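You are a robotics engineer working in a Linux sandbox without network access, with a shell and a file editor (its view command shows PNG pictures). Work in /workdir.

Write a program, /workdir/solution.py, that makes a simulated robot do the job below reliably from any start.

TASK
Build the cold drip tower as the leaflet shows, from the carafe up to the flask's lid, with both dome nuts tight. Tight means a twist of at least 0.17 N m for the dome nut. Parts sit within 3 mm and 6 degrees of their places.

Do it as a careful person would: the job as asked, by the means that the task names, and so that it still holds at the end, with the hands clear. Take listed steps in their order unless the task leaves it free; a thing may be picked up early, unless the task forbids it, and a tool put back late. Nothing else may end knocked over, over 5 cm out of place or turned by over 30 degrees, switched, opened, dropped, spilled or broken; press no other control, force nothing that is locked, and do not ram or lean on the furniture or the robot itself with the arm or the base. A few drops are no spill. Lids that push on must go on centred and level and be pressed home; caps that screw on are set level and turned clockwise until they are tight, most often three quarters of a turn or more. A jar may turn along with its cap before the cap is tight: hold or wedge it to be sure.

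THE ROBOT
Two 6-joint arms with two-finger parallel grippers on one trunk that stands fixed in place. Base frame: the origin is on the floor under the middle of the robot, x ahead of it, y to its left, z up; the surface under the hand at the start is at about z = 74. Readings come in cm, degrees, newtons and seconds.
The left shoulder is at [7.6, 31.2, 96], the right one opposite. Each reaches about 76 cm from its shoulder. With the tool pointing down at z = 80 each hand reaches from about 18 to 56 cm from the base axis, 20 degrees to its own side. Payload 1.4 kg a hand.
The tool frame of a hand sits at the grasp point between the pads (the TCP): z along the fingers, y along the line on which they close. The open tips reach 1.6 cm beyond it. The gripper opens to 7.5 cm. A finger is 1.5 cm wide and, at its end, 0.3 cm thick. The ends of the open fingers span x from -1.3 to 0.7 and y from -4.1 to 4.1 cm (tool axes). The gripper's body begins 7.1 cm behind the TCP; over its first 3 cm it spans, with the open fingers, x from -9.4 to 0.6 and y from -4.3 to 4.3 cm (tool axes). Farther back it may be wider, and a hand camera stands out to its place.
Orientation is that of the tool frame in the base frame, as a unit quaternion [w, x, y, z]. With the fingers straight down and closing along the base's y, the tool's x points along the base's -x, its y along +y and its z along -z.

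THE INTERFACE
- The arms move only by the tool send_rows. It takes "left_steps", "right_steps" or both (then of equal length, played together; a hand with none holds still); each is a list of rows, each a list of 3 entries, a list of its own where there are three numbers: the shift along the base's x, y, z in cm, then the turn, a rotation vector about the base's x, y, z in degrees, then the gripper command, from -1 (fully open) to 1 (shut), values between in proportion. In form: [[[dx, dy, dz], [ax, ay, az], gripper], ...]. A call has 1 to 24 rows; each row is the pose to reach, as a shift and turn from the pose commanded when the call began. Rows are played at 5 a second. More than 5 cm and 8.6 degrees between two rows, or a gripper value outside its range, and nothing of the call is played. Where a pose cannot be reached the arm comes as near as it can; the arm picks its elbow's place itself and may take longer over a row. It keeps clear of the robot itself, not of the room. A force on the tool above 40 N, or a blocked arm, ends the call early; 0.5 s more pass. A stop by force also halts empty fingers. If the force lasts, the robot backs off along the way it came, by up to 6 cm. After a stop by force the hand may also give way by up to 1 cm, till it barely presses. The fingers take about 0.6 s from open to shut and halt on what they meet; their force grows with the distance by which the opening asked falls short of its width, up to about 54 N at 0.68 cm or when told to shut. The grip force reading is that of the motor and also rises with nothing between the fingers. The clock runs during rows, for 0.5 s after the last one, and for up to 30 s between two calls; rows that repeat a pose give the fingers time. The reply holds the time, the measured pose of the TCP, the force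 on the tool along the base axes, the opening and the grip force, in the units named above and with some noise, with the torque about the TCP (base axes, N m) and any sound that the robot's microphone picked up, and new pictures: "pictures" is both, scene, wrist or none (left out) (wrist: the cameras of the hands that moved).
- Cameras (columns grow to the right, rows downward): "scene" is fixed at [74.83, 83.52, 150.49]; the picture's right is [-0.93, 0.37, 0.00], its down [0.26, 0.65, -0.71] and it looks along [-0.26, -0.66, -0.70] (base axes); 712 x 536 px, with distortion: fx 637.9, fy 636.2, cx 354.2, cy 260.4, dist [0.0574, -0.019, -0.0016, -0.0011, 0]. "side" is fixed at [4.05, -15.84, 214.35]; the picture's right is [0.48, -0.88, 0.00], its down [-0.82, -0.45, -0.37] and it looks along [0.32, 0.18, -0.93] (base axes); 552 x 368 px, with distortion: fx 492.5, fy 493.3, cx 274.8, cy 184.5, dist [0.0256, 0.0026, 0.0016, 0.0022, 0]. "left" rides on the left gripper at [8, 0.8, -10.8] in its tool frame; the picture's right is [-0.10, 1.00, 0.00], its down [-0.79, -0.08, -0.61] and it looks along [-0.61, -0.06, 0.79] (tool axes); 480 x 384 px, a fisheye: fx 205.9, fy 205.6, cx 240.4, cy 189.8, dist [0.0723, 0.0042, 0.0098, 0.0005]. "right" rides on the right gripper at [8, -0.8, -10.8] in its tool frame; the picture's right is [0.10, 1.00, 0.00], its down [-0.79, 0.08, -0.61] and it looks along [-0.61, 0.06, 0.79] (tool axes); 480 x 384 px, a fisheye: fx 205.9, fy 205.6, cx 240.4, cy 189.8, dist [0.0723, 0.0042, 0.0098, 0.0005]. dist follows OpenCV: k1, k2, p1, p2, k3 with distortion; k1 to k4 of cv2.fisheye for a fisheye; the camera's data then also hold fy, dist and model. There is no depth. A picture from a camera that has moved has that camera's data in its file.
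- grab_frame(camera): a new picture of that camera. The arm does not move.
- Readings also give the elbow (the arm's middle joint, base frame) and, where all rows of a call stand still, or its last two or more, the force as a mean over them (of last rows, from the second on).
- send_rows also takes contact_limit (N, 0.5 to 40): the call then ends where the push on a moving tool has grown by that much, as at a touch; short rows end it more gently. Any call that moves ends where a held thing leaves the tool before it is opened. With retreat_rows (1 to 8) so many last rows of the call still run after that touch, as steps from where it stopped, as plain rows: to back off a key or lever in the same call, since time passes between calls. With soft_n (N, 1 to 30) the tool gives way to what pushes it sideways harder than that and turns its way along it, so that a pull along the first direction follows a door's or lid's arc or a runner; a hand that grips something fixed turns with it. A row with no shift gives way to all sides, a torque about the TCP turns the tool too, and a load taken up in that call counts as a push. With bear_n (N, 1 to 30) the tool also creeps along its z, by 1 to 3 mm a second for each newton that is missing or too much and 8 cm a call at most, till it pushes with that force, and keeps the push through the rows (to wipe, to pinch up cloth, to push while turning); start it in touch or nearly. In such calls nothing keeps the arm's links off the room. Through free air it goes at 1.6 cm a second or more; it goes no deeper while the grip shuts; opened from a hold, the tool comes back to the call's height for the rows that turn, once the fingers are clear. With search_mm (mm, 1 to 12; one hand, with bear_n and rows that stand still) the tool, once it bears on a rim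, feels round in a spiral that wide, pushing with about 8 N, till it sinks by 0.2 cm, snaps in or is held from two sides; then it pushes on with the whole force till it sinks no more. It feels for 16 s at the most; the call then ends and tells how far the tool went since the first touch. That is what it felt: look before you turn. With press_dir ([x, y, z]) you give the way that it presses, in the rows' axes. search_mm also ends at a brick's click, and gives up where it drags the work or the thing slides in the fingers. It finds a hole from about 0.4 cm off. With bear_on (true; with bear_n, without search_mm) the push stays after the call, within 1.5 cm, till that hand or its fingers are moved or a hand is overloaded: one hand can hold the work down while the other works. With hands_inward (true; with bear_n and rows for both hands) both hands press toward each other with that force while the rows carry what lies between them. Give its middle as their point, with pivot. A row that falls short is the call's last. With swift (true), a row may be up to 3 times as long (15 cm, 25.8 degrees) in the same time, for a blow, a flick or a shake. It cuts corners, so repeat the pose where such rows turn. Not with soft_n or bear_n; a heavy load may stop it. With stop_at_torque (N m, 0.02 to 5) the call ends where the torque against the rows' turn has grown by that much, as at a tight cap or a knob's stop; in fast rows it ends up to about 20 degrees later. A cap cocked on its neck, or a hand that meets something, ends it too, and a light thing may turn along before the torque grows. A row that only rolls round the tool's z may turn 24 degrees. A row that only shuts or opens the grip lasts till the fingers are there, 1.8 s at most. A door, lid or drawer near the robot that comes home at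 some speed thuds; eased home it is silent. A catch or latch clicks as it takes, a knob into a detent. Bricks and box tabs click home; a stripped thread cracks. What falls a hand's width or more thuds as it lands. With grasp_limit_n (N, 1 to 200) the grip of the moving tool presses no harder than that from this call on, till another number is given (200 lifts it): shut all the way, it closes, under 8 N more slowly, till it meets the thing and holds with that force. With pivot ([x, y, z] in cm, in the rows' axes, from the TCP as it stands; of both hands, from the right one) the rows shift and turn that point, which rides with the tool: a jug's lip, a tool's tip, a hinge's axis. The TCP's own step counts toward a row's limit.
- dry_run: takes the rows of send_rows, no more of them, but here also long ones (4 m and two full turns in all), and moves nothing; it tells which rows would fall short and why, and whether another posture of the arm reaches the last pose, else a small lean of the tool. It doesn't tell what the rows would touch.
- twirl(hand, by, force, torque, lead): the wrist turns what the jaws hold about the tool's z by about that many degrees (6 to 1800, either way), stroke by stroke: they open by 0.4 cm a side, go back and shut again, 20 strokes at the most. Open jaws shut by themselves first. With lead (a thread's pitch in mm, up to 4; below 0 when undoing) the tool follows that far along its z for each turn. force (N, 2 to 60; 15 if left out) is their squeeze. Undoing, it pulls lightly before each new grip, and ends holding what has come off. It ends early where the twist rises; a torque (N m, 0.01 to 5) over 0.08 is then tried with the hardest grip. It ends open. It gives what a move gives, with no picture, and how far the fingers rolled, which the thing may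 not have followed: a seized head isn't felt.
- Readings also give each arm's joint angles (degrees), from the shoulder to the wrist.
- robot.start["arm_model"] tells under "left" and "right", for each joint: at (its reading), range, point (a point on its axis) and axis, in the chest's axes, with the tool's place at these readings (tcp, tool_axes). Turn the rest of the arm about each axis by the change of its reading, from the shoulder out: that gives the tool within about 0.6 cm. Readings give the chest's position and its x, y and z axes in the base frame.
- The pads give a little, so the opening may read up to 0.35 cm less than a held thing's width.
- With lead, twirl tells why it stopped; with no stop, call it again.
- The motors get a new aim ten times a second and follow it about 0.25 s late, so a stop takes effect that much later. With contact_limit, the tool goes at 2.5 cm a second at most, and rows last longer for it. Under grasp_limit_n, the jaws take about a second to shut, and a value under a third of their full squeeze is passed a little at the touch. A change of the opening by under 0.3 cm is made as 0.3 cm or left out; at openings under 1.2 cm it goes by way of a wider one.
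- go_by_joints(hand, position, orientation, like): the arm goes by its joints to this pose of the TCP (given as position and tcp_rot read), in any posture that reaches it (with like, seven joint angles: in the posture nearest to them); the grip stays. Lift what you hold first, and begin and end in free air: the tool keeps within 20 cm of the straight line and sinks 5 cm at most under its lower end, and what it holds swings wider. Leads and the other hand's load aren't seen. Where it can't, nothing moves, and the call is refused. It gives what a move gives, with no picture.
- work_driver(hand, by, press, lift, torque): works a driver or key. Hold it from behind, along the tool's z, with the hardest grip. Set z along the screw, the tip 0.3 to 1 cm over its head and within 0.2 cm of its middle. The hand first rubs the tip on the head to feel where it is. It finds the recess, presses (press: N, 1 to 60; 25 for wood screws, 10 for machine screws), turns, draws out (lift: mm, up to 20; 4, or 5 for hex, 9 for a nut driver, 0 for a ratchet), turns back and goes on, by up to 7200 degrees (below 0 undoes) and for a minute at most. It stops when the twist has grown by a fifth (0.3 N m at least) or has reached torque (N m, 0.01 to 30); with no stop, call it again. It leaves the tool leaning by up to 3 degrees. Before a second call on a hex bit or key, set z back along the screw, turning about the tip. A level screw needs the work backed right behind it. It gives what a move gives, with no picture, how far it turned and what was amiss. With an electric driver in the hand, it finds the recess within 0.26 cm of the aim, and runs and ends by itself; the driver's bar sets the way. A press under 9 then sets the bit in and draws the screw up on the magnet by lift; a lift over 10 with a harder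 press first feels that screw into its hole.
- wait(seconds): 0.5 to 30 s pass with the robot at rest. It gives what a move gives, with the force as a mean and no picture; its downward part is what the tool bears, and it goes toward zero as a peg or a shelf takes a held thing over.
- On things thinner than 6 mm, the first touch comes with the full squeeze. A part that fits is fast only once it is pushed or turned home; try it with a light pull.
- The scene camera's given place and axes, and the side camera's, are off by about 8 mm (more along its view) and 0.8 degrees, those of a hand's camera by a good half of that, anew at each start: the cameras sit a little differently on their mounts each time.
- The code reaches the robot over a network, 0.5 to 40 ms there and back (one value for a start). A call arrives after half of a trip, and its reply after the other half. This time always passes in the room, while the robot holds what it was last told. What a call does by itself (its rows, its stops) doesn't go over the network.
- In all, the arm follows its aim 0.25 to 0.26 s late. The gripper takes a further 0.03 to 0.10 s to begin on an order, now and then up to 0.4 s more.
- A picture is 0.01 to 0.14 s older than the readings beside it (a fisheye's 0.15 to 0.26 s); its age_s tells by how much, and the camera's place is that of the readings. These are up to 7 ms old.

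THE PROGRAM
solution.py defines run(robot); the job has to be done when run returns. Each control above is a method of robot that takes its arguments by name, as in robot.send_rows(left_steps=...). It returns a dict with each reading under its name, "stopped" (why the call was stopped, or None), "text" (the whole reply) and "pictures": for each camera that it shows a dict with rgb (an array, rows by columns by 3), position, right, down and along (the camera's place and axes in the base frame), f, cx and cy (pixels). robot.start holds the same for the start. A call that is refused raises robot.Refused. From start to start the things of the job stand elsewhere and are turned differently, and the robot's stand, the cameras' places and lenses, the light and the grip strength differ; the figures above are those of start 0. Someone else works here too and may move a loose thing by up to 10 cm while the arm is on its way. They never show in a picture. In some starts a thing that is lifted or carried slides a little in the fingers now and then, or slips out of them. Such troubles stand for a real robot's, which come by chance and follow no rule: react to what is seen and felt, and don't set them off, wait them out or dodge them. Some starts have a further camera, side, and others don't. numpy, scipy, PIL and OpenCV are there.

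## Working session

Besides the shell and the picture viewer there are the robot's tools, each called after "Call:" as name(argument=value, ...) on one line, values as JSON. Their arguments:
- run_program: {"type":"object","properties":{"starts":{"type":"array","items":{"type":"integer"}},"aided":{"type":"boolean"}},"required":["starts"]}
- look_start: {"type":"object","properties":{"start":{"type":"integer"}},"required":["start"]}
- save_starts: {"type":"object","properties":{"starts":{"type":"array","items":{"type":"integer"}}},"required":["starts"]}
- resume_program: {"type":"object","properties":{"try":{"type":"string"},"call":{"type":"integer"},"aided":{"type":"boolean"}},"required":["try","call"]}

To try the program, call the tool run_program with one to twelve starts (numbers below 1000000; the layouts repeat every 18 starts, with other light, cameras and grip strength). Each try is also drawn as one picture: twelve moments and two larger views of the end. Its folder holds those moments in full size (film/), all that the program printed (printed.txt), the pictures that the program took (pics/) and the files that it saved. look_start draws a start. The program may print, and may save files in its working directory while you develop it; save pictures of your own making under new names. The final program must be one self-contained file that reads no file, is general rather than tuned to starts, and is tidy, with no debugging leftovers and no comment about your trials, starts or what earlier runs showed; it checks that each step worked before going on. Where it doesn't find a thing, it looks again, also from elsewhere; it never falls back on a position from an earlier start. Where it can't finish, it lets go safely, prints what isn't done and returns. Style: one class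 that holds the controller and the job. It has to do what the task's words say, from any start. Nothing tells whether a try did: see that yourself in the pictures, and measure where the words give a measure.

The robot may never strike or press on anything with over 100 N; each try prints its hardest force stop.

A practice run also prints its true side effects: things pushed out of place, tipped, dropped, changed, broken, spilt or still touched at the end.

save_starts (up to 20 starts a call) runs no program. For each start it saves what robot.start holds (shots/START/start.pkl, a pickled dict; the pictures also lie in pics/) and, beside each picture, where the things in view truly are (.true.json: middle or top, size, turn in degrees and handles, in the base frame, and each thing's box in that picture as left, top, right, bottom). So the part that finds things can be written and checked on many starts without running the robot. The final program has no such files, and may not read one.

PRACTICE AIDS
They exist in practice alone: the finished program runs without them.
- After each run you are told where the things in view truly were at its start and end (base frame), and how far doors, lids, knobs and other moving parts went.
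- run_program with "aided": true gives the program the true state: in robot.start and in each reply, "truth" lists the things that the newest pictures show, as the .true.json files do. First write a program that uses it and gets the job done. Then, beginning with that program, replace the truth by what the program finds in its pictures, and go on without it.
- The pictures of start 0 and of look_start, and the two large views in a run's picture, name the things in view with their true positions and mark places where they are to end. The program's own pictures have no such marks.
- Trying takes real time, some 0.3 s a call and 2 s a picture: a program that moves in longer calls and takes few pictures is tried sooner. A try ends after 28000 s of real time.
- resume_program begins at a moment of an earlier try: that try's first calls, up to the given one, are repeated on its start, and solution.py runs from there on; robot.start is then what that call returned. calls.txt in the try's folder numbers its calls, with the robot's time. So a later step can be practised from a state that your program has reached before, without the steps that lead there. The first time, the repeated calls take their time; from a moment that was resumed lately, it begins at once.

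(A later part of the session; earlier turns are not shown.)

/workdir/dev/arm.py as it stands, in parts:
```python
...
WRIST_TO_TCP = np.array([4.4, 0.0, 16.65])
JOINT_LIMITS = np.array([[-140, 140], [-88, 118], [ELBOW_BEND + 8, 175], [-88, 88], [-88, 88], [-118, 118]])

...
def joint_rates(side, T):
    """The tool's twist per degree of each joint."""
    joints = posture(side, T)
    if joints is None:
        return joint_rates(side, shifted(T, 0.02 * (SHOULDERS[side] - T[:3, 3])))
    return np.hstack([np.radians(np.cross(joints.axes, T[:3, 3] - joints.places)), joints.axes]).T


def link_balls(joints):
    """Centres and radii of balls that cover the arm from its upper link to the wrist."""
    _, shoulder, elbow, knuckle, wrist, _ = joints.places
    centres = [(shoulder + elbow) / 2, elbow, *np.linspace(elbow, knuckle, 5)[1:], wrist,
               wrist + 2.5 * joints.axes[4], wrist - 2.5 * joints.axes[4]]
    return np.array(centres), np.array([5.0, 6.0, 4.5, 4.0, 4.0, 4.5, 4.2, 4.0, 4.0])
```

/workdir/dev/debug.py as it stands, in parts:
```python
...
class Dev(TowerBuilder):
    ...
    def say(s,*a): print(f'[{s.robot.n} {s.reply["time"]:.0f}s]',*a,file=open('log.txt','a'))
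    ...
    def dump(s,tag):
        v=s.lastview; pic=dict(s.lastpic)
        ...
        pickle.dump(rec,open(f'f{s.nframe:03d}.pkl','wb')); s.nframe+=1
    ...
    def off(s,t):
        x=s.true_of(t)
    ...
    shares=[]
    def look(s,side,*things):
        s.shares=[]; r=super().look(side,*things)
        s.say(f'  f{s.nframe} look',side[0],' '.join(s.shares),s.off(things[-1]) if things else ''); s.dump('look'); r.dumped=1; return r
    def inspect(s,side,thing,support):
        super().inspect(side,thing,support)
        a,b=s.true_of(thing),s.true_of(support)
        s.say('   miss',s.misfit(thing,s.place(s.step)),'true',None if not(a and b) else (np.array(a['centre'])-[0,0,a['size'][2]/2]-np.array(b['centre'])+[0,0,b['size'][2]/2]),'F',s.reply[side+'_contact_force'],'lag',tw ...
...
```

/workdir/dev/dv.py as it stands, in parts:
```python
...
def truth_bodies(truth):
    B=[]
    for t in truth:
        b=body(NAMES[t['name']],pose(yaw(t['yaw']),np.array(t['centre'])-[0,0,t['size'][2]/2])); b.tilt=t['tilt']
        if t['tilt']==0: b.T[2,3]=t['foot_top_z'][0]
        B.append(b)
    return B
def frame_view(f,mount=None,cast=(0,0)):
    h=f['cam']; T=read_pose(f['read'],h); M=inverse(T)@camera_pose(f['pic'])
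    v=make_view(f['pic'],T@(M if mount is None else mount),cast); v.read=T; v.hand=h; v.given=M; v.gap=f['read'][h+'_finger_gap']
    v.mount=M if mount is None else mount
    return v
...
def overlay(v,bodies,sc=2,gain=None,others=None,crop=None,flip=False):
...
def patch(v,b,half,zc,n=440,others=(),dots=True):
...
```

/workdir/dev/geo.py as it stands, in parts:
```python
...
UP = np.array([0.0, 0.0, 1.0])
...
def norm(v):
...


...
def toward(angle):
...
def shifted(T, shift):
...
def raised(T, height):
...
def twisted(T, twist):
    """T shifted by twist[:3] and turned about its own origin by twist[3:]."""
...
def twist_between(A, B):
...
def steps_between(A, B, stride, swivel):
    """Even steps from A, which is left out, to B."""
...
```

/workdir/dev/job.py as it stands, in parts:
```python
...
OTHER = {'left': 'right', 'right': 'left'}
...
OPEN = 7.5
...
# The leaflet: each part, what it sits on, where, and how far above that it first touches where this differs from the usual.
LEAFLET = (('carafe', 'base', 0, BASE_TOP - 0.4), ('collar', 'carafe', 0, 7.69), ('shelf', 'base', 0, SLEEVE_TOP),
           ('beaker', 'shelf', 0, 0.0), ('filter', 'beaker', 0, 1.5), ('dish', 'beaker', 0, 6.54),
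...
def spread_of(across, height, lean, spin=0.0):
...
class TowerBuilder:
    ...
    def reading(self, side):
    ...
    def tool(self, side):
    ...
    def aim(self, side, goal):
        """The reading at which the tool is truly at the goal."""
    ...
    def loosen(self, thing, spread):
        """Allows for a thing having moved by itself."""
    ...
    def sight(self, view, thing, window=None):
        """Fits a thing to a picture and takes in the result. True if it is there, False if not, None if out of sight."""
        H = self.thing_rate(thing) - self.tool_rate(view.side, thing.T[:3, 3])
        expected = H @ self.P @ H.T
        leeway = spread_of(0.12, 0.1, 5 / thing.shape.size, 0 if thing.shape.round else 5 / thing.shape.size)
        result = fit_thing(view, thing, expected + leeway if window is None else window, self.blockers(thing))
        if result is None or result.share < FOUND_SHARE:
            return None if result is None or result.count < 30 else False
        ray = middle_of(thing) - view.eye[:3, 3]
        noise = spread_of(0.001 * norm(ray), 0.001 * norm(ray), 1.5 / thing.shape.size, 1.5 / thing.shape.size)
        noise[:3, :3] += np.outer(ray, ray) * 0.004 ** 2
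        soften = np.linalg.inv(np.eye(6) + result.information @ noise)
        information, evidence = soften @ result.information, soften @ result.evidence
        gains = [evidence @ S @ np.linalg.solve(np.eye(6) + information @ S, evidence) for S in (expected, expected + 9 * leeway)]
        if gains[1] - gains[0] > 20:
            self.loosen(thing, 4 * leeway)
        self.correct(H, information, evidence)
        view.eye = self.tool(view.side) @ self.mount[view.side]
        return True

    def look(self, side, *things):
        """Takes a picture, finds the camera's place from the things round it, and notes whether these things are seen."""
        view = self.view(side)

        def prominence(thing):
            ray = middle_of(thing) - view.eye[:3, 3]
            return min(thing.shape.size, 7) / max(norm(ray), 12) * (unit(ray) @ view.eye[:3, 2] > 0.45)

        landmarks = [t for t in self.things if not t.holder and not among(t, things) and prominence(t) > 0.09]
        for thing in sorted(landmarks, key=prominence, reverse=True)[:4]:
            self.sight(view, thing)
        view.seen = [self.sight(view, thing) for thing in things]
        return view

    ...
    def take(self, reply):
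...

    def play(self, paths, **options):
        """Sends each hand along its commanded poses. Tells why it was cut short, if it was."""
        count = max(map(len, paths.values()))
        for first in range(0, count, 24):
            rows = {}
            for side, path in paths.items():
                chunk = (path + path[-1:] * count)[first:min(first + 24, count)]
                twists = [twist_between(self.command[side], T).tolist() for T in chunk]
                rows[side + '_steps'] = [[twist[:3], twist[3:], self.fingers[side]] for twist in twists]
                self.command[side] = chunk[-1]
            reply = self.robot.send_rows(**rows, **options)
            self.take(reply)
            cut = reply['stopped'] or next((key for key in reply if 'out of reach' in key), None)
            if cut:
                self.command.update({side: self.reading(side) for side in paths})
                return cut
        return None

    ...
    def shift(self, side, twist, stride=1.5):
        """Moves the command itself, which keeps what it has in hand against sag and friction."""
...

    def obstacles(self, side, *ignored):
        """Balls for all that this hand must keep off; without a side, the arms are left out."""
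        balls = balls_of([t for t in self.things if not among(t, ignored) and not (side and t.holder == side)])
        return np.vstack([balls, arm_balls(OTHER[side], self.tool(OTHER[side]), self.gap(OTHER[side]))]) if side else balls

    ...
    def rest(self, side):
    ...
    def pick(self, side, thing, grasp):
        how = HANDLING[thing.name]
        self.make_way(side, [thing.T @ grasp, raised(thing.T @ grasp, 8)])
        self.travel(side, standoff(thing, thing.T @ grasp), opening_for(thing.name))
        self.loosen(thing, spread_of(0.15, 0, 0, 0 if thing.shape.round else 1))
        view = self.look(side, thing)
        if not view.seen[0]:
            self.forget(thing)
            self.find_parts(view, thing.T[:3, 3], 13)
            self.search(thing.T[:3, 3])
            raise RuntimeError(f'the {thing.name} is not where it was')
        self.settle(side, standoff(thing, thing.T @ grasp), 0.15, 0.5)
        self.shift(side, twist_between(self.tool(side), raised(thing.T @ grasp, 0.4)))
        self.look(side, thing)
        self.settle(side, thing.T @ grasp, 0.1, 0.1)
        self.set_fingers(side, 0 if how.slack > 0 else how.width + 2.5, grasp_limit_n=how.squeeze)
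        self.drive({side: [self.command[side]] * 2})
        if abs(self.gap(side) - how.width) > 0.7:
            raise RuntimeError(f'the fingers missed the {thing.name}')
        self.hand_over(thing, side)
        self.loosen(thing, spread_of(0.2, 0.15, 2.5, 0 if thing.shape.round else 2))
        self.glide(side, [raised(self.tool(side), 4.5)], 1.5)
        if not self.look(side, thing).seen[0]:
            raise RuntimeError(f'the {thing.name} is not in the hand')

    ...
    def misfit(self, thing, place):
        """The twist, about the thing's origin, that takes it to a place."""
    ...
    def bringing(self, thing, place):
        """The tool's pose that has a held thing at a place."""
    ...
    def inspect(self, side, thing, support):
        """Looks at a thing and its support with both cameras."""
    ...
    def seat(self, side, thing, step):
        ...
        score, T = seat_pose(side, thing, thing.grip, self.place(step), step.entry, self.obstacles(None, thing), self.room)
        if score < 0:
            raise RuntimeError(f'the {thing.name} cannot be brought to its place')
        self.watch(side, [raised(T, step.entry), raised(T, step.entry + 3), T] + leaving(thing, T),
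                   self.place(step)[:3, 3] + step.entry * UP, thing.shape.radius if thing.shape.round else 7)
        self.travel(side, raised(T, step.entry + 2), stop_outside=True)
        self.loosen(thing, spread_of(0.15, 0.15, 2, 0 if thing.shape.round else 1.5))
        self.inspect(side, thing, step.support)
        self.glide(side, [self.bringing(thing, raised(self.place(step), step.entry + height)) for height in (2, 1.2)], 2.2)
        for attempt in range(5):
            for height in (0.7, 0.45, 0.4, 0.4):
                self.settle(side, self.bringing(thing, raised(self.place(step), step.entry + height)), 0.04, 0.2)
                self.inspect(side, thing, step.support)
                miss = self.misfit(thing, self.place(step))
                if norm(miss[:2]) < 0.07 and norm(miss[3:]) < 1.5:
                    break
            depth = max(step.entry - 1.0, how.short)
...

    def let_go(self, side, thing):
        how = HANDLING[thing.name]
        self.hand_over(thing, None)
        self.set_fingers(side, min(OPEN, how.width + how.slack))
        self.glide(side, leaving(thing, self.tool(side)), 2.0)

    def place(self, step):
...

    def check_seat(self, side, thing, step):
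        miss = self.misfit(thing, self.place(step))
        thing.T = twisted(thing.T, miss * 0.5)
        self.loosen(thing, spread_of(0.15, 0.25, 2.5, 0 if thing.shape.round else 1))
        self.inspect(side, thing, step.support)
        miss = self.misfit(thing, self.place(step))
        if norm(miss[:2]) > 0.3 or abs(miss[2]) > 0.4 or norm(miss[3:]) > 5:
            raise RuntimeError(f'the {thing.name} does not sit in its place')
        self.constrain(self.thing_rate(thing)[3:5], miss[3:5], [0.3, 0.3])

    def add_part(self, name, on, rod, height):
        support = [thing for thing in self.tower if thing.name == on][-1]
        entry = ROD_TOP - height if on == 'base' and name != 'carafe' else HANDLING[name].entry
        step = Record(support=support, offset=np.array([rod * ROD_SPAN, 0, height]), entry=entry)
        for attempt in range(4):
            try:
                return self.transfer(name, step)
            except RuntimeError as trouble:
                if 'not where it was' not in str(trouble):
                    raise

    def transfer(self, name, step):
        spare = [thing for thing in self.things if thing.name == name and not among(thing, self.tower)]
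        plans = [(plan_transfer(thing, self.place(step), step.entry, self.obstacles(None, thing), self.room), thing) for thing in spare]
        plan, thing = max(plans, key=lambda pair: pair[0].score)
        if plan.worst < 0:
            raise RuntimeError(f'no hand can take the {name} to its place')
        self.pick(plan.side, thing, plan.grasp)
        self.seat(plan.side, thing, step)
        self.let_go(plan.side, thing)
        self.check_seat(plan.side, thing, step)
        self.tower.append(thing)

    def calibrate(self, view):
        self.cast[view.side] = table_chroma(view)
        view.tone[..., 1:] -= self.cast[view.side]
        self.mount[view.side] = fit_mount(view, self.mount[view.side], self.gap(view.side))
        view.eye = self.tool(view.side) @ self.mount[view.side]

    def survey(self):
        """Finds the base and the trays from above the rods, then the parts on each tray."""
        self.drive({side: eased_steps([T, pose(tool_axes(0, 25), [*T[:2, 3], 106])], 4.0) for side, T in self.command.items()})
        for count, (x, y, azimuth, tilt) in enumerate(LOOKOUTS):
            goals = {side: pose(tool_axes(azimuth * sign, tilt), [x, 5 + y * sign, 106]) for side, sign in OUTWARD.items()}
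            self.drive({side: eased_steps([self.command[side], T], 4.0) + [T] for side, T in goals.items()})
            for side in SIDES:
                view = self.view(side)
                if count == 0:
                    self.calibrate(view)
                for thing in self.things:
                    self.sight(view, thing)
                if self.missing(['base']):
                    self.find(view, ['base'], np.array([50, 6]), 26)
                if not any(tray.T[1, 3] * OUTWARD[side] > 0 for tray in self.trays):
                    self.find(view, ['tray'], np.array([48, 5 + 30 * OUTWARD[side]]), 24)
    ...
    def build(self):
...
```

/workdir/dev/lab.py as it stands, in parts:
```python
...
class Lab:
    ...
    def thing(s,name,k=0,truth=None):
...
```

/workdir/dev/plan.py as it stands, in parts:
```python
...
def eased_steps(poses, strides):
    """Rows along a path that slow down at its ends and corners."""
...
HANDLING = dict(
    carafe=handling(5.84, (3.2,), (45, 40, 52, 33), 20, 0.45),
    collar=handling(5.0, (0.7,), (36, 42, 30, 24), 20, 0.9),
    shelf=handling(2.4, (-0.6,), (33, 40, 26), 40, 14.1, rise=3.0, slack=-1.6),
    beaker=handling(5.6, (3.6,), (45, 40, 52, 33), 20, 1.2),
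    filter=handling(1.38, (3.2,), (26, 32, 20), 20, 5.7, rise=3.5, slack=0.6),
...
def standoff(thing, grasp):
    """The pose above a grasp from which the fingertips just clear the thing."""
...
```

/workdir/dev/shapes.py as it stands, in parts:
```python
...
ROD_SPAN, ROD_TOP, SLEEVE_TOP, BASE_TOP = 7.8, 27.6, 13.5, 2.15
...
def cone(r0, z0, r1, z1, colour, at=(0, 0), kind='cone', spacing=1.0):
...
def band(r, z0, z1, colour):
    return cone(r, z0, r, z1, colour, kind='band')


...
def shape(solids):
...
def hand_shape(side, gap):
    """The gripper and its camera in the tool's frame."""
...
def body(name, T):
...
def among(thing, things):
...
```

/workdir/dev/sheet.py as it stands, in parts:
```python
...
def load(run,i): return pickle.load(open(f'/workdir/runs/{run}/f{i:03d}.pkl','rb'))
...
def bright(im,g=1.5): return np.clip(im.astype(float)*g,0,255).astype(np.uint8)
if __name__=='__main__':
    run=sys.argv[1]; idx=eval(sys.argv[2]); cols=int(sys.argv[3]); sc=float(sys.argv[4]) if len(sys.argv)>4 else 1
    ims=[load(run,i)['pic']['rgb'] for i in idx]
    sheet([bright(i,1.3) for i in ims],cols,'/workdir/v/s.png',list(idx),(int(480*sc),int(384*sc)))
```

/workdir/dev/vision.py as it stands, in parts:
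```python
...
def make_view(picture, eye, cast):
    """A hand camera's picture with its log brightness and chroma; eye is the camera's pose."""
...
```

```bash
cd /workdir/dev; cp job.py job_v1.py; python3 - <<'EOF'
s=open('arm.py').read()
s=s.replace("""JOINT_LIMITS =""","""JOINT_STIFFNESS = np.array([1.4, 1.4, 1.4, 0.17, 0.17, 0.17])  # N m per degree
JOINT_LIMITS =""",1)
s=s.replace('''def link_balls(''','''def give(side, T, force, torque=(0, 0, 0)):
    """The twist by which the command has to lead the soft arm for the tool to exert this force and torque."""
    rates = joint_rates(side, T)
    return rates @ (rates.T @ np.r_[np.degrees(force) / 100, torque] / JOINT_STIFFNESS)


def link_balls(''')
open('arm.py','w').write(s)
s=open('shapes.py').read()
s=s.replace("cone(r, z0, r, z1, colour, kind='band')","cone(r, z0, r, z1, colour, kind='band')")
open('shapes.py','w').write(s)
s=open('plan.py').read()
s=s.replace("(45, 40, 52, 33), 20, 0.45)","(45, 40, 52, 33), 20, 0.55)")
open('plan.py','w').write(s)
s=open('job.py').read()
s=s.replace("('carafe', 'base', 0, BASE_TOP - 0.4)","('carafe', 'base', 0, BASE_TOP - 0.55)")
a=s.index("    def play(self"); b=s.index("    def obstacles(self")
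s=s[:a]+'''    def lag(self, side):
        return twist_between(self.reading(side), self.command[side])

    def play(self, paths, **options):
        """Sends each hand along its commanded poses. Tells why it was cut short, if it was."""
        count = max(map(len, paths.values()))
        for first in range(0, count, 24):
            rows, lags = {}, {side: self.lag(side) for side in paths}
            for side, path in paths.items():
                chunk = (path + path[-1:] * count)[first:min(first + 24, count)]
                twists = [twist_between(self.command[side], T).tolist() for T in chunk]
                rows[side + '_steps'] = [[twist[:3], twist[3:], self.fingers[side]] for twist in twists]
                self.command[side] = chunk[-1]
            reply = self.robot.send_rows(**rows, **options)
            self.take(reply)
            cut = reply['stopped'] or next((key for key in reply if 'out of reach' in key), None)
            if cut:
                for side in paths:
                    self.command[side] = twisted(self.reading(side), lags[side] * (not reply['stopped']))
                return cut
        return None

    def drive(self, paths, **options):
        cut = self.play(paths, **options)
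        if cut:
            raise RuntimeError(cut)

    def glide(self, side, goals, strides):
        """Moves through true poses of the tool in straight legs, and comes to rest."""
        rows = eased_steps([self.command[side]] + [self.aim(side, T) for T in goals], strides)
        self.drive({side: rows + rows[-1:]})

    def approach(self, side, goal, lead=None, stride=0.8):
        """Goes to a true pose nearby. The command keeps its present lead over the soft joints, or takes this one."""
        target = twisted(self.aim(side, goal), self.lag(side) if lead is None else lead)
        self.drive({side: steps_between(self.command[side], target, stride, 3) + [target]})

    def settle(self, side, goal, across, height):
        for _ in range(3):
            miss = twist_between(self.tool(side), goal)
            if norm(miss[:2]) > across or abs(miss[2]) > height or norm(miss[3:]) > 1.5:
                self.approach(side, goal)

    def lower(self, side, goal, lead, push):
        """Lets the tool down to a goal and bears on with this force. Where it is held up, it wiggles."""
        self.approach(side, goal, lead + give(side, goal, -push * UP), 0.5)
        for radius in (0.25, 0.4):
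            if self.tool(side)[2, 3] > goal[2, 3] + 0.1:
                swell = radius * np.array([0.6, 1, 1, 1, 1, 1, 1, 0.8, 0.6, 0.3, 0, 0])
                self.drive({side: [shifted(self.command[side], r * toward(70 * k)) for k, r in enumerate(swell)]})

    def set_fingers(self, side, gap, **options):
        self.fingers[side] = float(np.clip(1 - 2 * gap / OPEN, -1, 1))
        self.play({side: [self.command[side]]}, **options)

'''+s[b:]
s=s.replace('''        self.settle(side, standoff(thing, thing.T @ grasp), 0.15, 0.5)
        self.shift(side, twist_between(self.tool(side), raised(thing.T @ grasp, 0.4)))
        self.look(side, thing)
        self.settle(side, thing.T @ grasp, 0.1, 0.1)
''','''        self.settle(side, standoff(thing, thing.T @ grasp), 0.3, 1.0)
        self.approach(side, raised(thing.T @ grasp, 0.6), stride=1.2)
        self.look(side, thing)
        self.settle(side, thing.T @ grasp, 0.15, 0.12)
''')
a=s.index("        self.glide(side, [self.bringing(thing, raised(self.place(step), step.entry + height)) for height in (2, 1.2)], 2.2)"); b=s.index("    def let_go(self")
s=s[:a]+'''        for attempt in range(4):
            self.line_up(side, thing, step)
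            lead = self.lag(side)
            if self.sink(side, thing, step, lead):
                return self.approach(side, self.tool(side), lead)
        raise RuntimeError(f'the {thing.name} does not go in')

    def above(self, thing, step, height):
        """The tool's pose that has a held thing so high over its place."""
        return self.bringing(thing, raised(self.place(step), height))

    def line_up(self, side, thing, step):
        """Comes down on the mouth of the seat in short legs, each of which makes up for what the cameras show."""
        if -self.misfit(thing, self.place(step))[2] < step.entry + 0.5:
            self.glide(side, [raised(self.tool(side), step.entry + 2 + self.misfit(thing, self.place(step))[2])], 1.5)
        self.glide(side, [self.above(thing, step, step.entry + height) for height in (2.2, 1.5)], 2.2)
        self.inspect(side, thing, step.support)
        for height in (0.7, 0.5, 0.4, 0.35):
            self.approach(side, self.above(thing, step, step.entry + height))
            self.inspect(side, thing, step.support)
            miss = self.misfit(thing, self.place(step))
            if norm(miss[:2]) < 0.1 and norm(miss[3:]) < 1.5 and -miss[2] < step.entry + 0.9:
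                break

    def sink(self, side, thing, step, lead):
        """Lets a thing down into its seat. False if it sticks on the way."""
        how, stalls = HANDLING[thing.name], 0
        height = -self.misfit(thing, self.place(step))[2]
        while stalls < 2:
            goal = max(step.entry - 0.5 if height > step.entry - 0.3 else height - (1.2 if stalls else 4), 0)
            self.lower(side, self.above(thing, step, goal), lead, 2.5)
            self.loosen(thing, spread_of(0.08, 0.1, 1.5))
            self.inspect(side, thing, step.support)
            before, height = height, -self.misfit(thing, self.place(step))[2]
            if height < how.short + 0.15:
                return True
            stalls = 0 if before - height > 0.3 else stalls + 1
        return False

'''+s[b:]
open('job.py','w').write(s)
s=open('debug.py').read()
s=s.replace("""    def let_go(s""","""    def lower(s,side,goal,lead,push):
        n=s.robot.n; super().lower(side,goal,lead,push); s.say('   lower calls',s.robot.n-n,'short by',twist_between(goal,s.tool(side))[:3])
    def let_go(s""")
open('debug.py','w').write(s)
EOF
cat > ../go.sh <<'EOF'
#!/bin/bash
# usage: go.sh [state.pkl] ['python action body']
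cat > /workdir/solution.py <<EOT
import os; os.environ['OMP_NUM_THREADS']=os.environ['OPENBLAS_NUM_THREADS']='1'
import sys; sys.path.insert(0,'/workdir/dev')
import debug
from debug import *
def action(b):
    ${2:-b.build()}
def run(robot): debug.run(robot,'$1',action)
EOT
EOF
chmod +x ../go.sh; ../go.sh /workdir/runs/012_start4/state_3.pkl 'for p in LEAFLET[3:9]: b.add_part(*p)
    b.save()'; cat ../solution.py
```

```text
import os; os.environ['OMP_NUM_THREADS']=os.environ['OPENBLAS_NUM_THREADS']='1'
import sys; sys.path.insert(0,'/workdir/dev')
import debug
from debug import *
def action(b):
    for p in LEAFLET[3:9]: b.add_part(*p)
    b.save()
def run(robot): debug.run(robot,'/workdir/runs/012_start4/state_3.pkl',action)
```

Call:
resume_program(try="012_start4", call=139, aided=true)

```text
start 4: the program ran to its end; ended at 230 s after 73 calls; force stops 0; side effects: none; picture: runs/017_start4/film.png
truly, at the start (base frame, cm): drip tower base middle [43.0, 4.6, 87.8], turned 84.0 degrees; small carafe middle [46.5, 45.6, 78.7], turned -89.0 degrees; drip collar middle [37.0, 45.5, 75.5], turned -89.0 degrees; tower shelf middle [54.3, -20.3, 75.9], turned 100.0 degrees; tower shelf middle [41.3, -23.1, 76.2], turned -89.0 degrees; spacer tube middle [33.9, -13.3, 79.6], turned -89.0 degrees; spacer tube middle [34.3, -33.3, 79.6], turned -89.0 degrees; grounds beaker middle [46.7, 37.1, 78.0], turned -89.0 degrees; stem filter middle [37.2, 37.0, 76.7], turned -89.0 degrees; spreader dish middle [37.3, 28.5, 75.2], turned -89.0 degrees; drip valve middle [32.6, -23.3, 76.4], turned -89.0 degrees; flask seal middle [27.6, 41.3, 75.5], turned -89.0 degrees; water flask middle [46.8, 28.6, 79.1], turned -89.0 degrees; flask lid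 middle [27.7, 32.3, 75.9], turned -89.0 degrees; dome nut middle [28.2, -15.9, 75.6], turned 91.0 degrees; dome nut middle [28.6, -30.9, 75.6], turned 91.0 degrees
truly, at the end (base frame, cm): drip tower base middle [43.0, 4.6, 87.8], turned 84.0 degrees; small carafe middle [43.1, 4.6, 79.9], turned -78.0 degrees; drip collar middle [43.1, 4.6, 84.4], turned -106.0 degrees; tower shelf middle [54.3, -20.3, 75.9], turned 100.0 degrees; tower shelf middle [43.0, 4.7, 88.1], turned -96.0 degrees; spacer tube middle [33.9, -13.3, 79.6], turned -89.0 degrees; spacer tube middle [34.3, -33.3, 79.6], turned -89.0 degrees; grounds beaker middle [42.9, 4.7, 91.1], turned -66.0 degrees; stem filter middle [42.8, 4.7, 91.4], turned -126.0 degrees; spreader dish middle [37.3, 28.5, 75.2], turned -89.0 degrees; drip valve middle [32.6, -23.3, 76.4], turned -89.0 degrees; flask seal middle [27.6, 41.3, 75.5], turned -89.0 degrees; water flask middle [46.8, 28.6, 79.1], turned -89.0 degrees; flask lid middle [27.7, 32.3, 75.9], turned -89.0 degrees; dome nut middle [28.2, -15.9, 75.6], turned 91.0 degrees; dome nut middle [28.6, -30.9, 75.6], turned 91.0 degrees
RuntimeError('the filter does not sit in its place') at part 5
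parts 4 wall 115 cpu 7
```

```bash
cd /workdir; grep -v ' look ' runs/017_start4/log.txt | cut -c1-200; tail -22 runs/017_start4/log.txt | grep look | cut -c1-200
```

```text
[139 151s] == saved 3
[139 151s] pick beaker left az -29 tilt 45
[148 162s]  gap 5.51 grip moved [ 0.04 -0.14 -0.01 -0.11  2.09  0.12]
[148 162s] seat beaker
[153 174s]    miss [ 2.11 -0.47 -4.3  -0.5   0.51  0.  ] true [-2.2  0.5  4.4] F [-1.0, 1.9, -0.8] lag [ 0.3  -0.19  0.38] gap 5.51
[156 175s]    miss [ 0.35  0.03 -2.38 -0.82 -0.66  0.  ] true [-0.3  0.   2.4] F [-0.3, 0.7, -0.8] lag [ 0.17 -0.02  0.37] gap 5.51
[159 176s]    miss [ 0.05 -0.1  -1.79 -0.27 -0.16  0.  ] true [-0.1  0.1  1.8] F [-2.4, 1.9, -0.9] lag [ 0.18 -0.04  0.47] gap 5.51
[162 178s]    miss [-0.06 -0.   -1.71  0.09  0.09 -0.  ] true [0.  0.1 1.8] F [-0.3, -1.1, -0.3] lag [ 0.15 -0.08  0.48] gap 5.51
[164 183s]    lower calls 2 short by [-0.24 -0.09 -0.38]
[166 183s]    miss [ 0.16 -0.02 -0.3   0.16 -0.91  0.  ] true [-0.1  0.   0.3] F [1.4, -1.8, 0.7] lag [-0.4   0.62 -0.43] gap 5.51
[167 184s]    lower calls 1 short by [-0.09  0.05 -0.02]
[169 184s]    miss [ 0.12 -0.02  0.05  0.13 -0.46  0.  ] true [-0.1  0.   0. ] F [1.4, -1.5, 4.2] lag [-0.61  0.43 -0.83] gap 5.51
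[170 186s] let go
[174 189s]    miss [ 0.06  0.06  0.04  0.07 -0.01  0.  ] true [-0.1 -0.1  0. ] F [2.9, -1.9, -1.1] lag [-0.1   0.16 -0.05] gap 7.02
[174 189s] == saved 4
[174 189s] pick filter left az 14 tilt 26
[186 203s]  gap 1.3 grip moved [-0.21  0.02 -0.15 -0.12 -0.67  0.01]
[186 203s] seat filter
[190 210s]    miss [ 0.19  0.42 -8.21 -0.23 -0.05  0.  ] true [-0.1  -0.4   9.55] F [-2.7, 1.2, -1.4] lag [ 0.25 -0.02 -0.06] gap 1.3
[193 212s]    miss [ 0.08 -0.15 -6.64 -0.81 -0.81  0.  ] true [0.   0.1  8.05] F [0.9, -1.1, 0.9] lag [-0.02 -0.05  0.53] gap 1.3
[196 213s]    miss [-0.02  0.05 -6.48  0.28  0.31 -0.  ] true [ 0.1  -0.1   7.95] F [1.7, -1.1, 0.9] lag [-0.   -0.01  0.47] gap 1.3
[197 216s]    lower calls 1 short by [-0.35  0.2  -0.19]
[199 216s]    miss [ 0.43 -0.23 -5.14 -0.42 -0.35  0.  ] true [-0.1   0.1   6.35] F [1.1, -0.8, 0.1] lag [-0.11  0.17 -0.24] gap 1.3
[200 218s]    lower calls 1 short by [-0.28  0.16 -0.12]
[202 218s]    miss [ 0.23 -0.13 -0.99 -0.43 -0.92  0.  ] true [0.   0.   2.35] F [-0.9, -0.5, 0.4] lag [-0.26  0.27 -0.32] gap 1.3
[205 226s]    lower calls 3 short by [-0.24  0.13  0.3 ]
[207 226s]    miss [ 0.09 -0.06 -0.12 -0.19 -0.05  0.  ] true [-0.1   0.    1.65] F [-2.0, 0.1, -0.1] lag [-0.33  0.3  -0.78] gap 1.3
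[208 227s] let go
[212 230s]    miss [ 0.19 -0.12  0.05  3.21  9.48 -0.  ] true [-0.1   0.    1.55] F [1.8, 0.0, 0.7] lag [-0.04 -0.06  0.26] gap 2.0
Traceback (most recent call last):
  File "/workdir/dev/debug.py", line 74, in run
    try: (action or Dev.build)(b)
         ~~~~~~~~~~~~~~~~~~~~~^^^
  File "solution.py", line 6, in action
    for p in LEAFLET[3:9]: b.add_part(*p)
                           ~~~~~~~~~~^^^^
  File "/workdir/dev/debug.py", line 61, in add_part
    def add_part(s,*a): s.save(); super().add_part(*a)
                                  ~~~~~~~~~~~~~~~~^^^^
  File "/workdir/dev/job.py", line 551, in add_part
    return self.transfer(name, step)
           ~~~~~~~~~~~~~^^^^^^^^^^^^
  File "/workdir/dev/job.py", line 565, in transfer
    self.check_seat(plan.side, thing, step)
    ~~~~~~~~~~~~~~~^^^^^^^^^^^^^^^^^^^^^^^^
  File "/workdir/dev/job.py", line 542, in check_seat
    raise RuntimeError(f'the {thing.name} does not sit in its place')
RuntimeError: the filter does not sit in its place
[212 230s] == saved end
[212 230s]   f87 look r shel:0.76/85 base:0.82/117 cara:- flas:0.83/25 beak:0.90/68 filt:0.64/42 err[-0.19 -0.46 -0.19] lean 10.0/0
```

```bash
cd /workdir/dev; cat sheet.py; cat > show.py <<'EOF'
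# show.py run name half frames...   : patches round a thing with the estimated outlines (top row: bare)
from dv import *
import glob
def frame(run,i):
    d=glob.glob(f'/workdir/runs/{run}*')[0]; f=pickle.load(open(f'{d}/f{i:03d}.pkl','rb'))
    v=make_view(f['pic'],f['eye'],f['cast']); v.side=f['cam']; v.f_=f
    v.B=[body(n,T) for n,T,h in f['things'] if n!='tray']
    for b,(n,T,h) in zip(v.B,[t for t in f['things'] if t[0]!='tray']): b.holder=h
    v.H=[Record(T=T,shape=hand_shape(h,round(float(np.clip(f['read'][h+'_finger_gap'],0,7.5)),1))) for h,T in f['tools'].items()]
    return v
if __name__=='__main__':
    run,name,half=sys.argv[1],sys.argv[2],float(sys.argv[3]); cols=[]
    ids=list(map(int,sys.argv[4:])); n=min(440,1760//len(ids))
    for i in ids:
        v=frame(run,i)
        if name=='all':
            cols.append(overlay(v,v.B,2 if len(ids)<3 else 1,others=v.B+v.H,flip=True)); continue
        b=max([b for b in v.B if b.name==name.rstrip('-')],key=lambda b:b.T[2,3]*(-1 if name[-1]=='-' else 1))
        a=patch(v,b,half,b.shape.height/2,n,dots=False); c=patch(v,b,half,b.shape.height/2,n,others=v.B+v.H)
        cv2.putText(a,f'f{i} {v.side}',(3,14),0,.5,(255,255,0)); cols.append(np.vstack([a,c]))
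    if name=='all' and len(cols)>3:
        cols+=[cols[0]*0]*(-len(cols)%3); cols=[np.vstack([np.hstack(cols[k:k+3]) for k in range(0,len(cols),3)])]
    cv2.imwrite('/workdir/v/s.png',np.hstack(cols)[...,::-1])
EOF
grep -E 'f8[2-7]' ../runs/017_start4/log.txt | cut -c1-200; python3 show.py 017 filter 5.5 84 85 86 87
```

```text
import sys,pickle,cv2,numpy as np
def load(run,i): return pickle.load(open(f'/workdir/runs/{run}/f{i:03d}.pkl','rb'))
def sheet(ims,cols,out,labels=None,size=None):
    if size is None: size=(ims[0].shape[1],ims[0].shape[0])
    T=[]
    for k,im in enumerate(ims):
        im=cv2.resize(im,size,interpolation=cv2.INTER_CUBIC if im.shape[1]<size[0] else cv2.INTER_AREA).copy()
        if labels: cv2.putText(im,str(labels[k]),(5,20),0,0.6,(255,255,0),2)
        T.append(im)
    while len(T)%cols: T.append(np.zeros_like(T[0]))
    cv2.imwrite(out,np.vstack([np.hstack(T[i:i+cols]) for i in range(0,len(T),cols)])[:,:,::-1])
def bright(im,g=1.5): return np.clip(im.astype(float)*g,0,255).astype(np.uint8)
if __name__=='__main__':
    run=sys.argv[1]; idx=eval(sys.argv[2]); cols=int(sys.argv[3]); sc=float(sys.argv[4]) if len(sys.argv)>4 else 1
    ims=[load(run,i)['pic']['rgb'] for i in idx]
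    sheet([bright(i,1.3) for i in ims],cols,'/workdir/v/s.png',list(idx),(int(480*sc),int(384*sc)))
[201 218s]   f82 look l shel:0.89/187 base:0.87/239 cara:1.00/21 flas:- beak:0.91/132 filt:0.64/98 err[ 0.22 -0.62  0.07] lean 1.0/1
[202 218s]   f83 look r shel:0.79/81 base:0.92/86 cara:- flas:0.67/15 beak:0.91/56 filt:0.72/30 err[ 0.2  -0.61  0.09] lean 1.0/1
[206 226s]   f84 look l shel:0.93/177 base:0.86/236 cara:0.99/24 flas:- beak:0.92/122 filt:0.72/80 err[ 0.2  -0.59  0.04] lean 0.2/0
[207 226s]   f85 look r shel:0.73/77 base:0.92/86 cara:- flas:0.74/15 beak:0.86/50 filt:0.72/36 err[ 0.3  -0.67 -0.08] lean 0.2/0
[211 230s]   f86 look l shel:0.91/138 base:0.83/215 cara:0.96/21 flas:0.96/60 beak:0.98/74 filt:0.64/57 err[-0.22 -0.46 -0.17] lean 9.7/0
[212 230s]   f87 look r shel:0.76/85 base:0.82/117 cara:- flas:0.83/25 beak:0.90/68 filt:0.64/42 err[-0.19 -0.46 -0.19] lean 10.0/0
```

View /workdir/v/s.png

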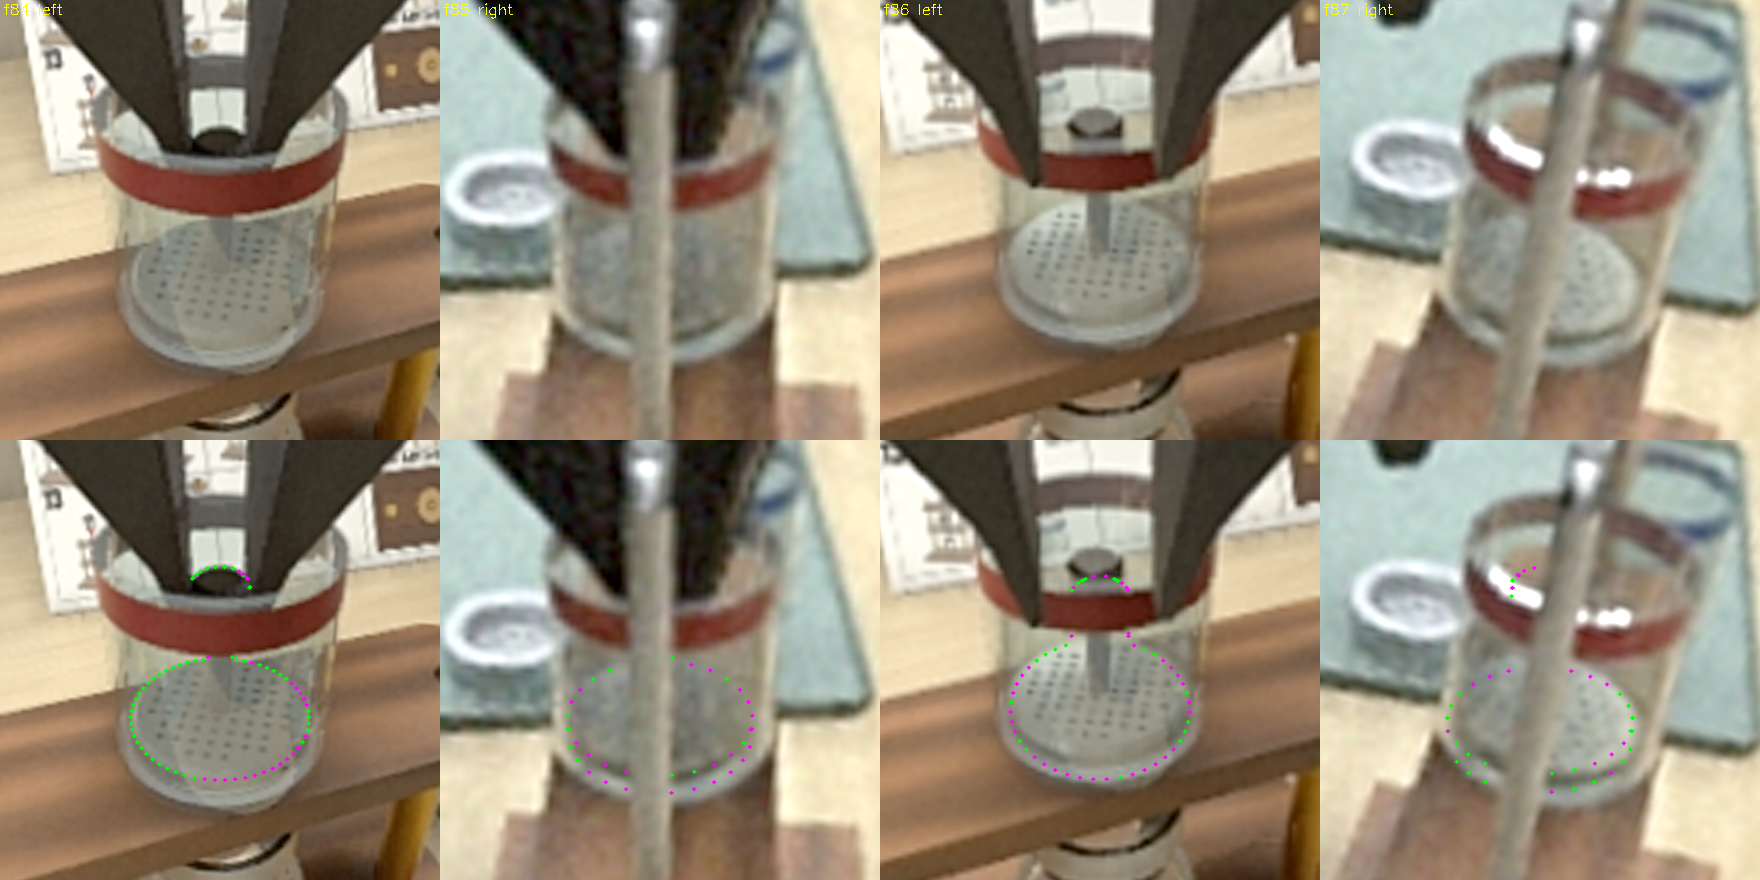

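```bash
cd /workdir/dev; python3 - <<'EOF'
s=open('job.py').read()
a=s.index("    def lower(self"); b=s.index("    def set_fingers(self")
s=s[:a]+'''    def lower(self, side, goal, lead):
        """Lets the tool down to a goal. Where it is held up, it bears on lightly and wiggles."""
        self.approach(side, raised(goal, -0.2), lead, 0.5)
        for radius, push in ((0.25, 2.5), (0.4, 4.0)):
            height = self.tool(side)[2, 3] - goal[2, 3]
            if height > 0.1:
                centre = twisted(self.aim(side, raised(goal, height)), lead + give(side, goal, -push * UP))
                swell = radius * np.array([0, 0.6, 1, 1, 1, 1, 1, 1, 0.8, 0.6, 0.3, 0, 0])
                self.drive({side: [shifted(centre, r * toward(70 * k)) for k, r in enumerate(swell)]})

'''+s[b:]
s=s.replace("self.lower(side, self.above(thing, step, goal), lead, 2.5)","self.lower(side, self.above(thing, step, goal), lead)")
s=s.replace("""        if gains[1] - gains[0] > 20:""","""        if window is None and gains[1] - gains[0] > 20:""")
a=s.index("    def check_seat(self"); b=s.index("    def add_part(self")
s=s[:a]+'''    def check_seat(self, side, thing, step):
        """Looks at a thing that has been let go, and gives its height above its place."""
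        miss = self.misfit(thing, self.place(step))
        thing.T = twisted(thing.T, miss * [0.5, 0.5, 0.5, 1, 1, 1])
        window = spread_of(0.12, 0.15 + abs(miss[2]) / 2, 1.0, 0 if thing.shape.round else 1)
        self.loosen(thing, window)
        seen = [self.sight(self.look(camera, step.support, without=thing), thing, window) for camera in (side, OTHER[side])]
        miss = self.misfit(thing, self.place(step))
        if not any(seen) or norm(miss[:2]) > 0.4 or norm(miss[3:]) > 5:
            raise RuntimeError(f'the {thing.name} does not sit in its place')
        return -miss[2]

'''+s[b:]
s=s.replace("""    def look(self, side, *things):""","""    def look(self, side, *things, without=None):""")
s=s.replace("""        landmarks = [t for t in self.things if not t.holder and not among(t, things) and prominence(t) > 0.09]""",
"""        landmarks = [t for t in self.things if not t.holder and not among(t, (*things, without)) and prominence(t) > 0.09
                     and not (t.name == 'filter' and among(t, self.tower))]""")
s=s.replace("""        self.check_seat(plan.side, thing, step)
""","""        if self.check_seat(plan.side, thing, step) > 0.35:
            raise RuntimeError(f'the {name} is not down in its place')
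""")
open('job.py','w').write(s)
s=open('debug.py').read()
s=s.replace("def lower(s,side,goal,lead,push):","def lower(s,side,goal,lead):").replace("super().lower(side,goal,lead,push)","super().lower(side,goal,lead)")
s=s.replace("""    def look(s,side,*things):
        s.shares=[]; r=super().look(side,*things)""","""    def look(s,side,*things,**k):
        s.shares=[]; r=super().look(side,*things,**k)""")
s=s.replace("""    def inspect(s,side,thing,support):
        super().inspect(side,thing,support)
        a,b=""","""    def check_seat(s,side,thing,step):
        try: return super().check_seat(side,thing,step)
        finally: s.say('  check',s.shares[-1],s.off(thing)); s.dump('check'); s.report(side,thing,step.support)
    def inspect(s,side,thing,support):
        try: super().inspect(side,thing,support)
        finally: s.report(side,thing,support)
    def report(s,side,thing,support):
        a,b=""")
open('debug.py','w').write(s)
EOF
../go.sh /workdir/runs/017_start4/state_4.pkl 'for p in LEAFLET[4:9]: b.add_part(*p)
    b.save()'; head -3 ../runs/017_start4/calls.txt; grep -n '^17[3-5]\|^3[4-6] ' ../runs/017_start4/calls.txt
```

```text
1 1.6 s send_rows
2 3.5 s send_rows
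3 3.5 s grab_frame
34:34 49.7 s send_rows
35:35 50.6 s send_rows
36:36 51.6 s send_rows
173:173 188.6 s grab_frame
174:174 188.8 s grab_frame
175:175 190.0 s send_rows
```

Call:
resume_program(try="017_start4", call=174, aided=true)

```text
start 4: the program ran to its end; ended at 194 s after 3 calls; force stops 0; side effects: none; picture: runs/018_start4/film.png
truly, at the start (base frame, cm): drip tower base middle [43.0, 4.6, 87.8], turned 84.0 degrees; small carafe middle [46.5, 45.6, 78.7], turned -89.0 degrees; drip collar middle [37.0, 45.5, 75.5], turned -89.0 degrees; tower shelf middle [54.3, -20.3, 75.9], turned 100.0 degrees; tower shelf middle [41.3, -23.1, 76.2], turned -89.0 degrees; spacer tube middle [33.9, -13.3, 79.6], turned -89.0 degrees; spacer tube middle [34.3, -33.3, 79.6], turned -89.0 degrees; grounds beaker middle [46.7, 37.1, 78.0], turned -89.0 degrees; stem filter middle [37.2, 37.0, 76.7], turned -89.0 degrees; spreader dish middle [37.3, 28.5, 75.2], turned -89.0 degrees; drip valve middle [32.6, -23.3, 76.4], turned -89.0 degrees; flask seal middle [27.6, 41.3, 75.5], turned -89.0 degrees; water flask middle [46.8, 28.6, 79.1], turned -89.0 degrees; flask lid middle [27.7, 32.3, 75.9], turned -89.0 degrees; dome nut middle [28.2, -15.9, 75.6], turned 91.0 degrees; dome nut middle [28.6, -30.9, 75.6], turned 91.0 degrees
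truly, at the end (base frame, cm): drip tower base middle [43.0, 4.6, 87.8], turned 84.0 degrees; small carafe middle [43.1, 4.6, 79.9], turned -78.0 degrees; drip collar middle [43.1, 4.6, 84.4], turned -106.0 degrees; tower shelf middle [54.3, -20.3, 75.9], turned 100.0 degrees; tower shelf middle [43.0, 4.7, 88.1], turned -96.0 degrees; spacer tube middle [33.9, -13.3, 79.6], turned -89.0 degrees; spacer tube middle [34.3, -33.3, 79.6], turned -89.0 degrees; grounds beaker middle [42.9, 4.6, 91.1], turned -67.0 degrees; stem filter middle [37.2, 37.0, 76.7], turned -89.0 degrees; spreader dish middle [37.3, 28.5, 75.2], turned -89.0 degrees; drip valve middle [32.6, -23.3, 76.4], turned -89.0 degrees; flask seal middle [27.6, 41.3, 75.5], turned -89.0 degrees; water flask middle [46.8, 28.6, 79.1], turned -89.0 degrees; flask lid middle [27.7, 32.3, 75.9], turned -89.0 degrees; dome nut middle [28.2, -15.9, 75.6], turned 91.0 degrees; dome nut middle [28.6, -30.9, 75.6], turned 91.0 degrees
KeyError('tower parts tray') at part 5
parts 4 wall 4 cpu 1
```

```bash
cd /workdir; cat > lg.sh <<'EOF'
#!/bin/bash
# lg.sh run [from-pattern] : short log
f=$(ls -d /workdir/runs/${1}*/ | head -1)log.txt
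grep -v -e ' look ' -e '^  File' -e '^    ' $f | sed -n "/${2:-.}/,\$p" | sed 's/  */ /g; s/\[ /[/g' | cut -c1-190
EOF
chmod +x lg.sh; ./lg.sh 018
```

```text
[174 189s] == saved 4
[174 189s] pick filter left az 14 tilt 26
Traceback (most recent call last):
KeyError: 'tower parts tray'
[177 194s] == saved end
```

```bash
cd /workdir; cat runs/018_start4/log.txt | tail -22 | cut -c1-200; ls runs/018_start4 runs/018_start4/pics; tail -5 runs/018_start4/calls.txt; cat runs/018_start4/printed.txt
```

```text
                                  ~~~~~~~~~~~~~~~~^^^^
  File "/workdir/dev/job.py", line 556, in add_part
    return self.transfer(name, step)
           ~~~~~~~~~~~~~^^^^^^^^^^^^
  File "/workdir/dev/job.py", line 567, in transfer
    self.pick(plan.side, thing, plan.grasp)
    ~~~~~~~~~^^^^^^^^^^^^^^^^^^^^^^^^^^^^^^
  File "/workdir/dev/debug.py", line 54, in pick
    T=thing.T@grasp; s.say('pick',thing.name,side,'az %.0f tilt %.0f'%(azimuth_of(T),180-lean_of(T))); super().pick(side,thing,grasp)
                                                                                                       ~~~~~~~~~~~~^^^^^^^^^^^^^^^^^^
  File "/workdir/dev/job.py", line 440, in pick
    view = self.look(side, thing)
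  File "/workdir/dev/debug.py", line 42, in look
    s.say(f'  f{s.nframe} look',side[0],' '.join(s.shares),s.off(things[-1]) if things else ''); s.dump('look'); r.dumped=1; return r
                                                           ~~~~~^^^^^^^^^^^^
  File "/workdir/dev/debug.py", line 28, in off
    x=s.true_of(t)
  File "/workdir/dev/debug.py", line 24, in true_of
    c=[x for x in s.truth or [] if dv.NAMES[x['name']]==t.name]
                                   ~~~~~~~~^^^^^^^^^^^
KeyError: 'tower parts tray'
[177 194s] == saved end
runs/018_start4:
calls.txt
film
film.png
log.txt
pics
printed.txt
solution.py
state_4.pkl
state_end.pkl

runs/018_start4/pics:
202_right.json
202_right.png
206_left.json
206_left.png
173 188.6 s grab_frame
174 188.8 s grab_frame
175 189.9 s send_rows
176 193.8 s send_rows
177 193.8 s grab_frame
KeyError('tower parts tray') at part 5
parts 4 wall 4 cpu 1
```

```bash
cd /workdir; sed -i "s/if dv.NAMES\[x\['name'\]\]==t.name/if dv.NAMES.get(x['name'])==t.name/" dev/debug.py; sed -i "s/    for t in truth:$/    for t in [t for t in truth if t['name'] in NAMES]:/" dev/dv.py
```

```text
(no output)
```

Call:
resume_program(try="017_start4", call=174, aided=true)

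```text
start 4: the program ran to its end; ended at 221 s after 31 calls; force stops 0; side effects: tower filter is still touched; picture: runs/019_start4/film.png
truly, at the start (base frame, cm): drip tower base middle [43.0, 4.6, 87.8], turned 84.0 degrees; small carafe middle [46.5, 45.6, 78.7], turned -89.0 degrees; drip collar middle [37.0, 45.5, 75.5], turned -89.0 degrees; tower shelf middle [54.3, -20.3, 75.9], turned 100.0 degrees; tower shelf middle [41.3, -23.1, 76.2], turned -89.0 degrees; spacer tube middle [33.9, -13.3, 79.6], turned -89.0 degrees; spacer tube middle [34.3, -33.3, 79.6], turned -89.0 degrees; grounds beaker middle [46.7, 37.1, 78.0], turned -89.0 degrees; stem filter middle [37.2, 37.0, 76.7], turned -89.0 degrees; spreader dish middle [37.3, 28.5, 75.2], turned -89.0 degrees; drip valve middle [32.6, -23.3, 76.4], turned -89.0 degrees; flask seal middle [27.6, 41.3, 75.5], turned -89.0 degrees; water flask middle [46.8, 28.6, 79.1], turned -89.0 degrees; flask lid middle [27.7, 32.3, 75.9], turned -89.0 degrees; dome nut middle [28.2, -15.9, 75.6], turned 91.0 degrees; dome nut middle [28.6, -30.9, 75.6], turned 91.0 degrees
truly, at the end (base frame, cm): drip tower base middle [43.0, 4.6, 87.8], turned 84.0 degrees; small carafe middle [43.1, 4.6, 79.9], turned -78.0 degrees; drip collar middle [43.1, 4.6, 84.4], turned -106.0 degrees; tower shelf middle [54.3, -20.3, 75.9], turned 100.0 degrees; tower shelf middle [43.0, 4.7, 88.1], turned -96.0 degrees; spacer tube middle [33.9, -13.3, 79.6], turned -89.0 degrees; spacer tube middle [34.3, -33.3, 79.6], turned -89.0 degrees; grounds beaker middle [42.9, 4.7, 91.1], turned -66.0 degrees; stem filter middle [42.9, 4.8, 92.0], turned -125.0 degrees; spreader dish middle [37.3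, 28.5, 75.2], turned -89.0 degrees; drip valve middle [32.6, -23.3, 76.4], turned -89.0 degrees; flask seal middle [27.6, 41.3, 75.5], turned -89.0 degrees; water flask middle [46.8, 28.6, 79.1], turned -89.0 degrees; flask lid middle [27.7, 32.3, 75.9], turned -89.0 degrees; dome nut middle [28.2, -15.9, 75.6], turned 91.0 degrees; dome nut middle [28.6, -30.9, 75.6], turned 91.0 degrees
RuntimeError('the filter is not to be seen where it should be') at part 5
parts 4 wall 54 cpu 3
```

```bash
cd /workdir; ./lg.sh 019
```

```text
[174 189s] == saved 4
[174 189s] pick filter left az 14 tilt 26
[185 203s] gap 1.3 grip moved [-0.19 0. -0.2 0.09 -0.18 0.13]
[185 203s] seat filter
[189 210s] miss [-0.01 0.42 -8.2 -0.35 -0.18 0. ] true [0.1 -0.5 9.65] F [-1.4, -0.1, -0.5] lag [-0.03 -0.02 -0.06] gap 1.3
[192 211s] miss [0.02 -0.05 -6.61 -0.77 -0.71 0. ] true [0.1 0. 8.05] F [1.7, -1.2, 0.8] lag [-0.02 0.08 0.57] gap 1.3
[195 212s] miss [-0.09 -0. -6.63 0.12 0.39 -0. ] true [0.1 0. 8.05] F [1.3, -2.1, 1.0] lag [-0.07 0.05 0.34] gap 1.3
[198 214s] miss [0.01 0.06 -6.22 0.34 0.27 -0. ] true [0. -0.1 7.65] F [-2.6, 1.9, -2.6] lag [-0.02 0.11 0.32] gap 1.3
[199 215s] lower calls 1 short by [-0.04 0.15 -0.05]
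[201 215s] miss [0.06 -0.1 -5.33 -0.79 1.6 0. ] true [0. 0.1 6.55] F [1.8, -1.8, 1.8] lag [0.01 -0. 0.2 ] gap 1.3
[203 221s] lower calls 2 short by [-0.22 0.18 -0.39]
[205 221s] miss [0.19 -0.21 -0.84 -0.32 -0.75 0. ] true [0. 0.1 2.15] F [-1.6, 0.9, -0.6] lag [-0.32 0.32 -0.04] gap 1.3
Traceback (most recent call last):
RuntimeError: the filter is not to be seen where it should be
[205 221s] == saved end
```

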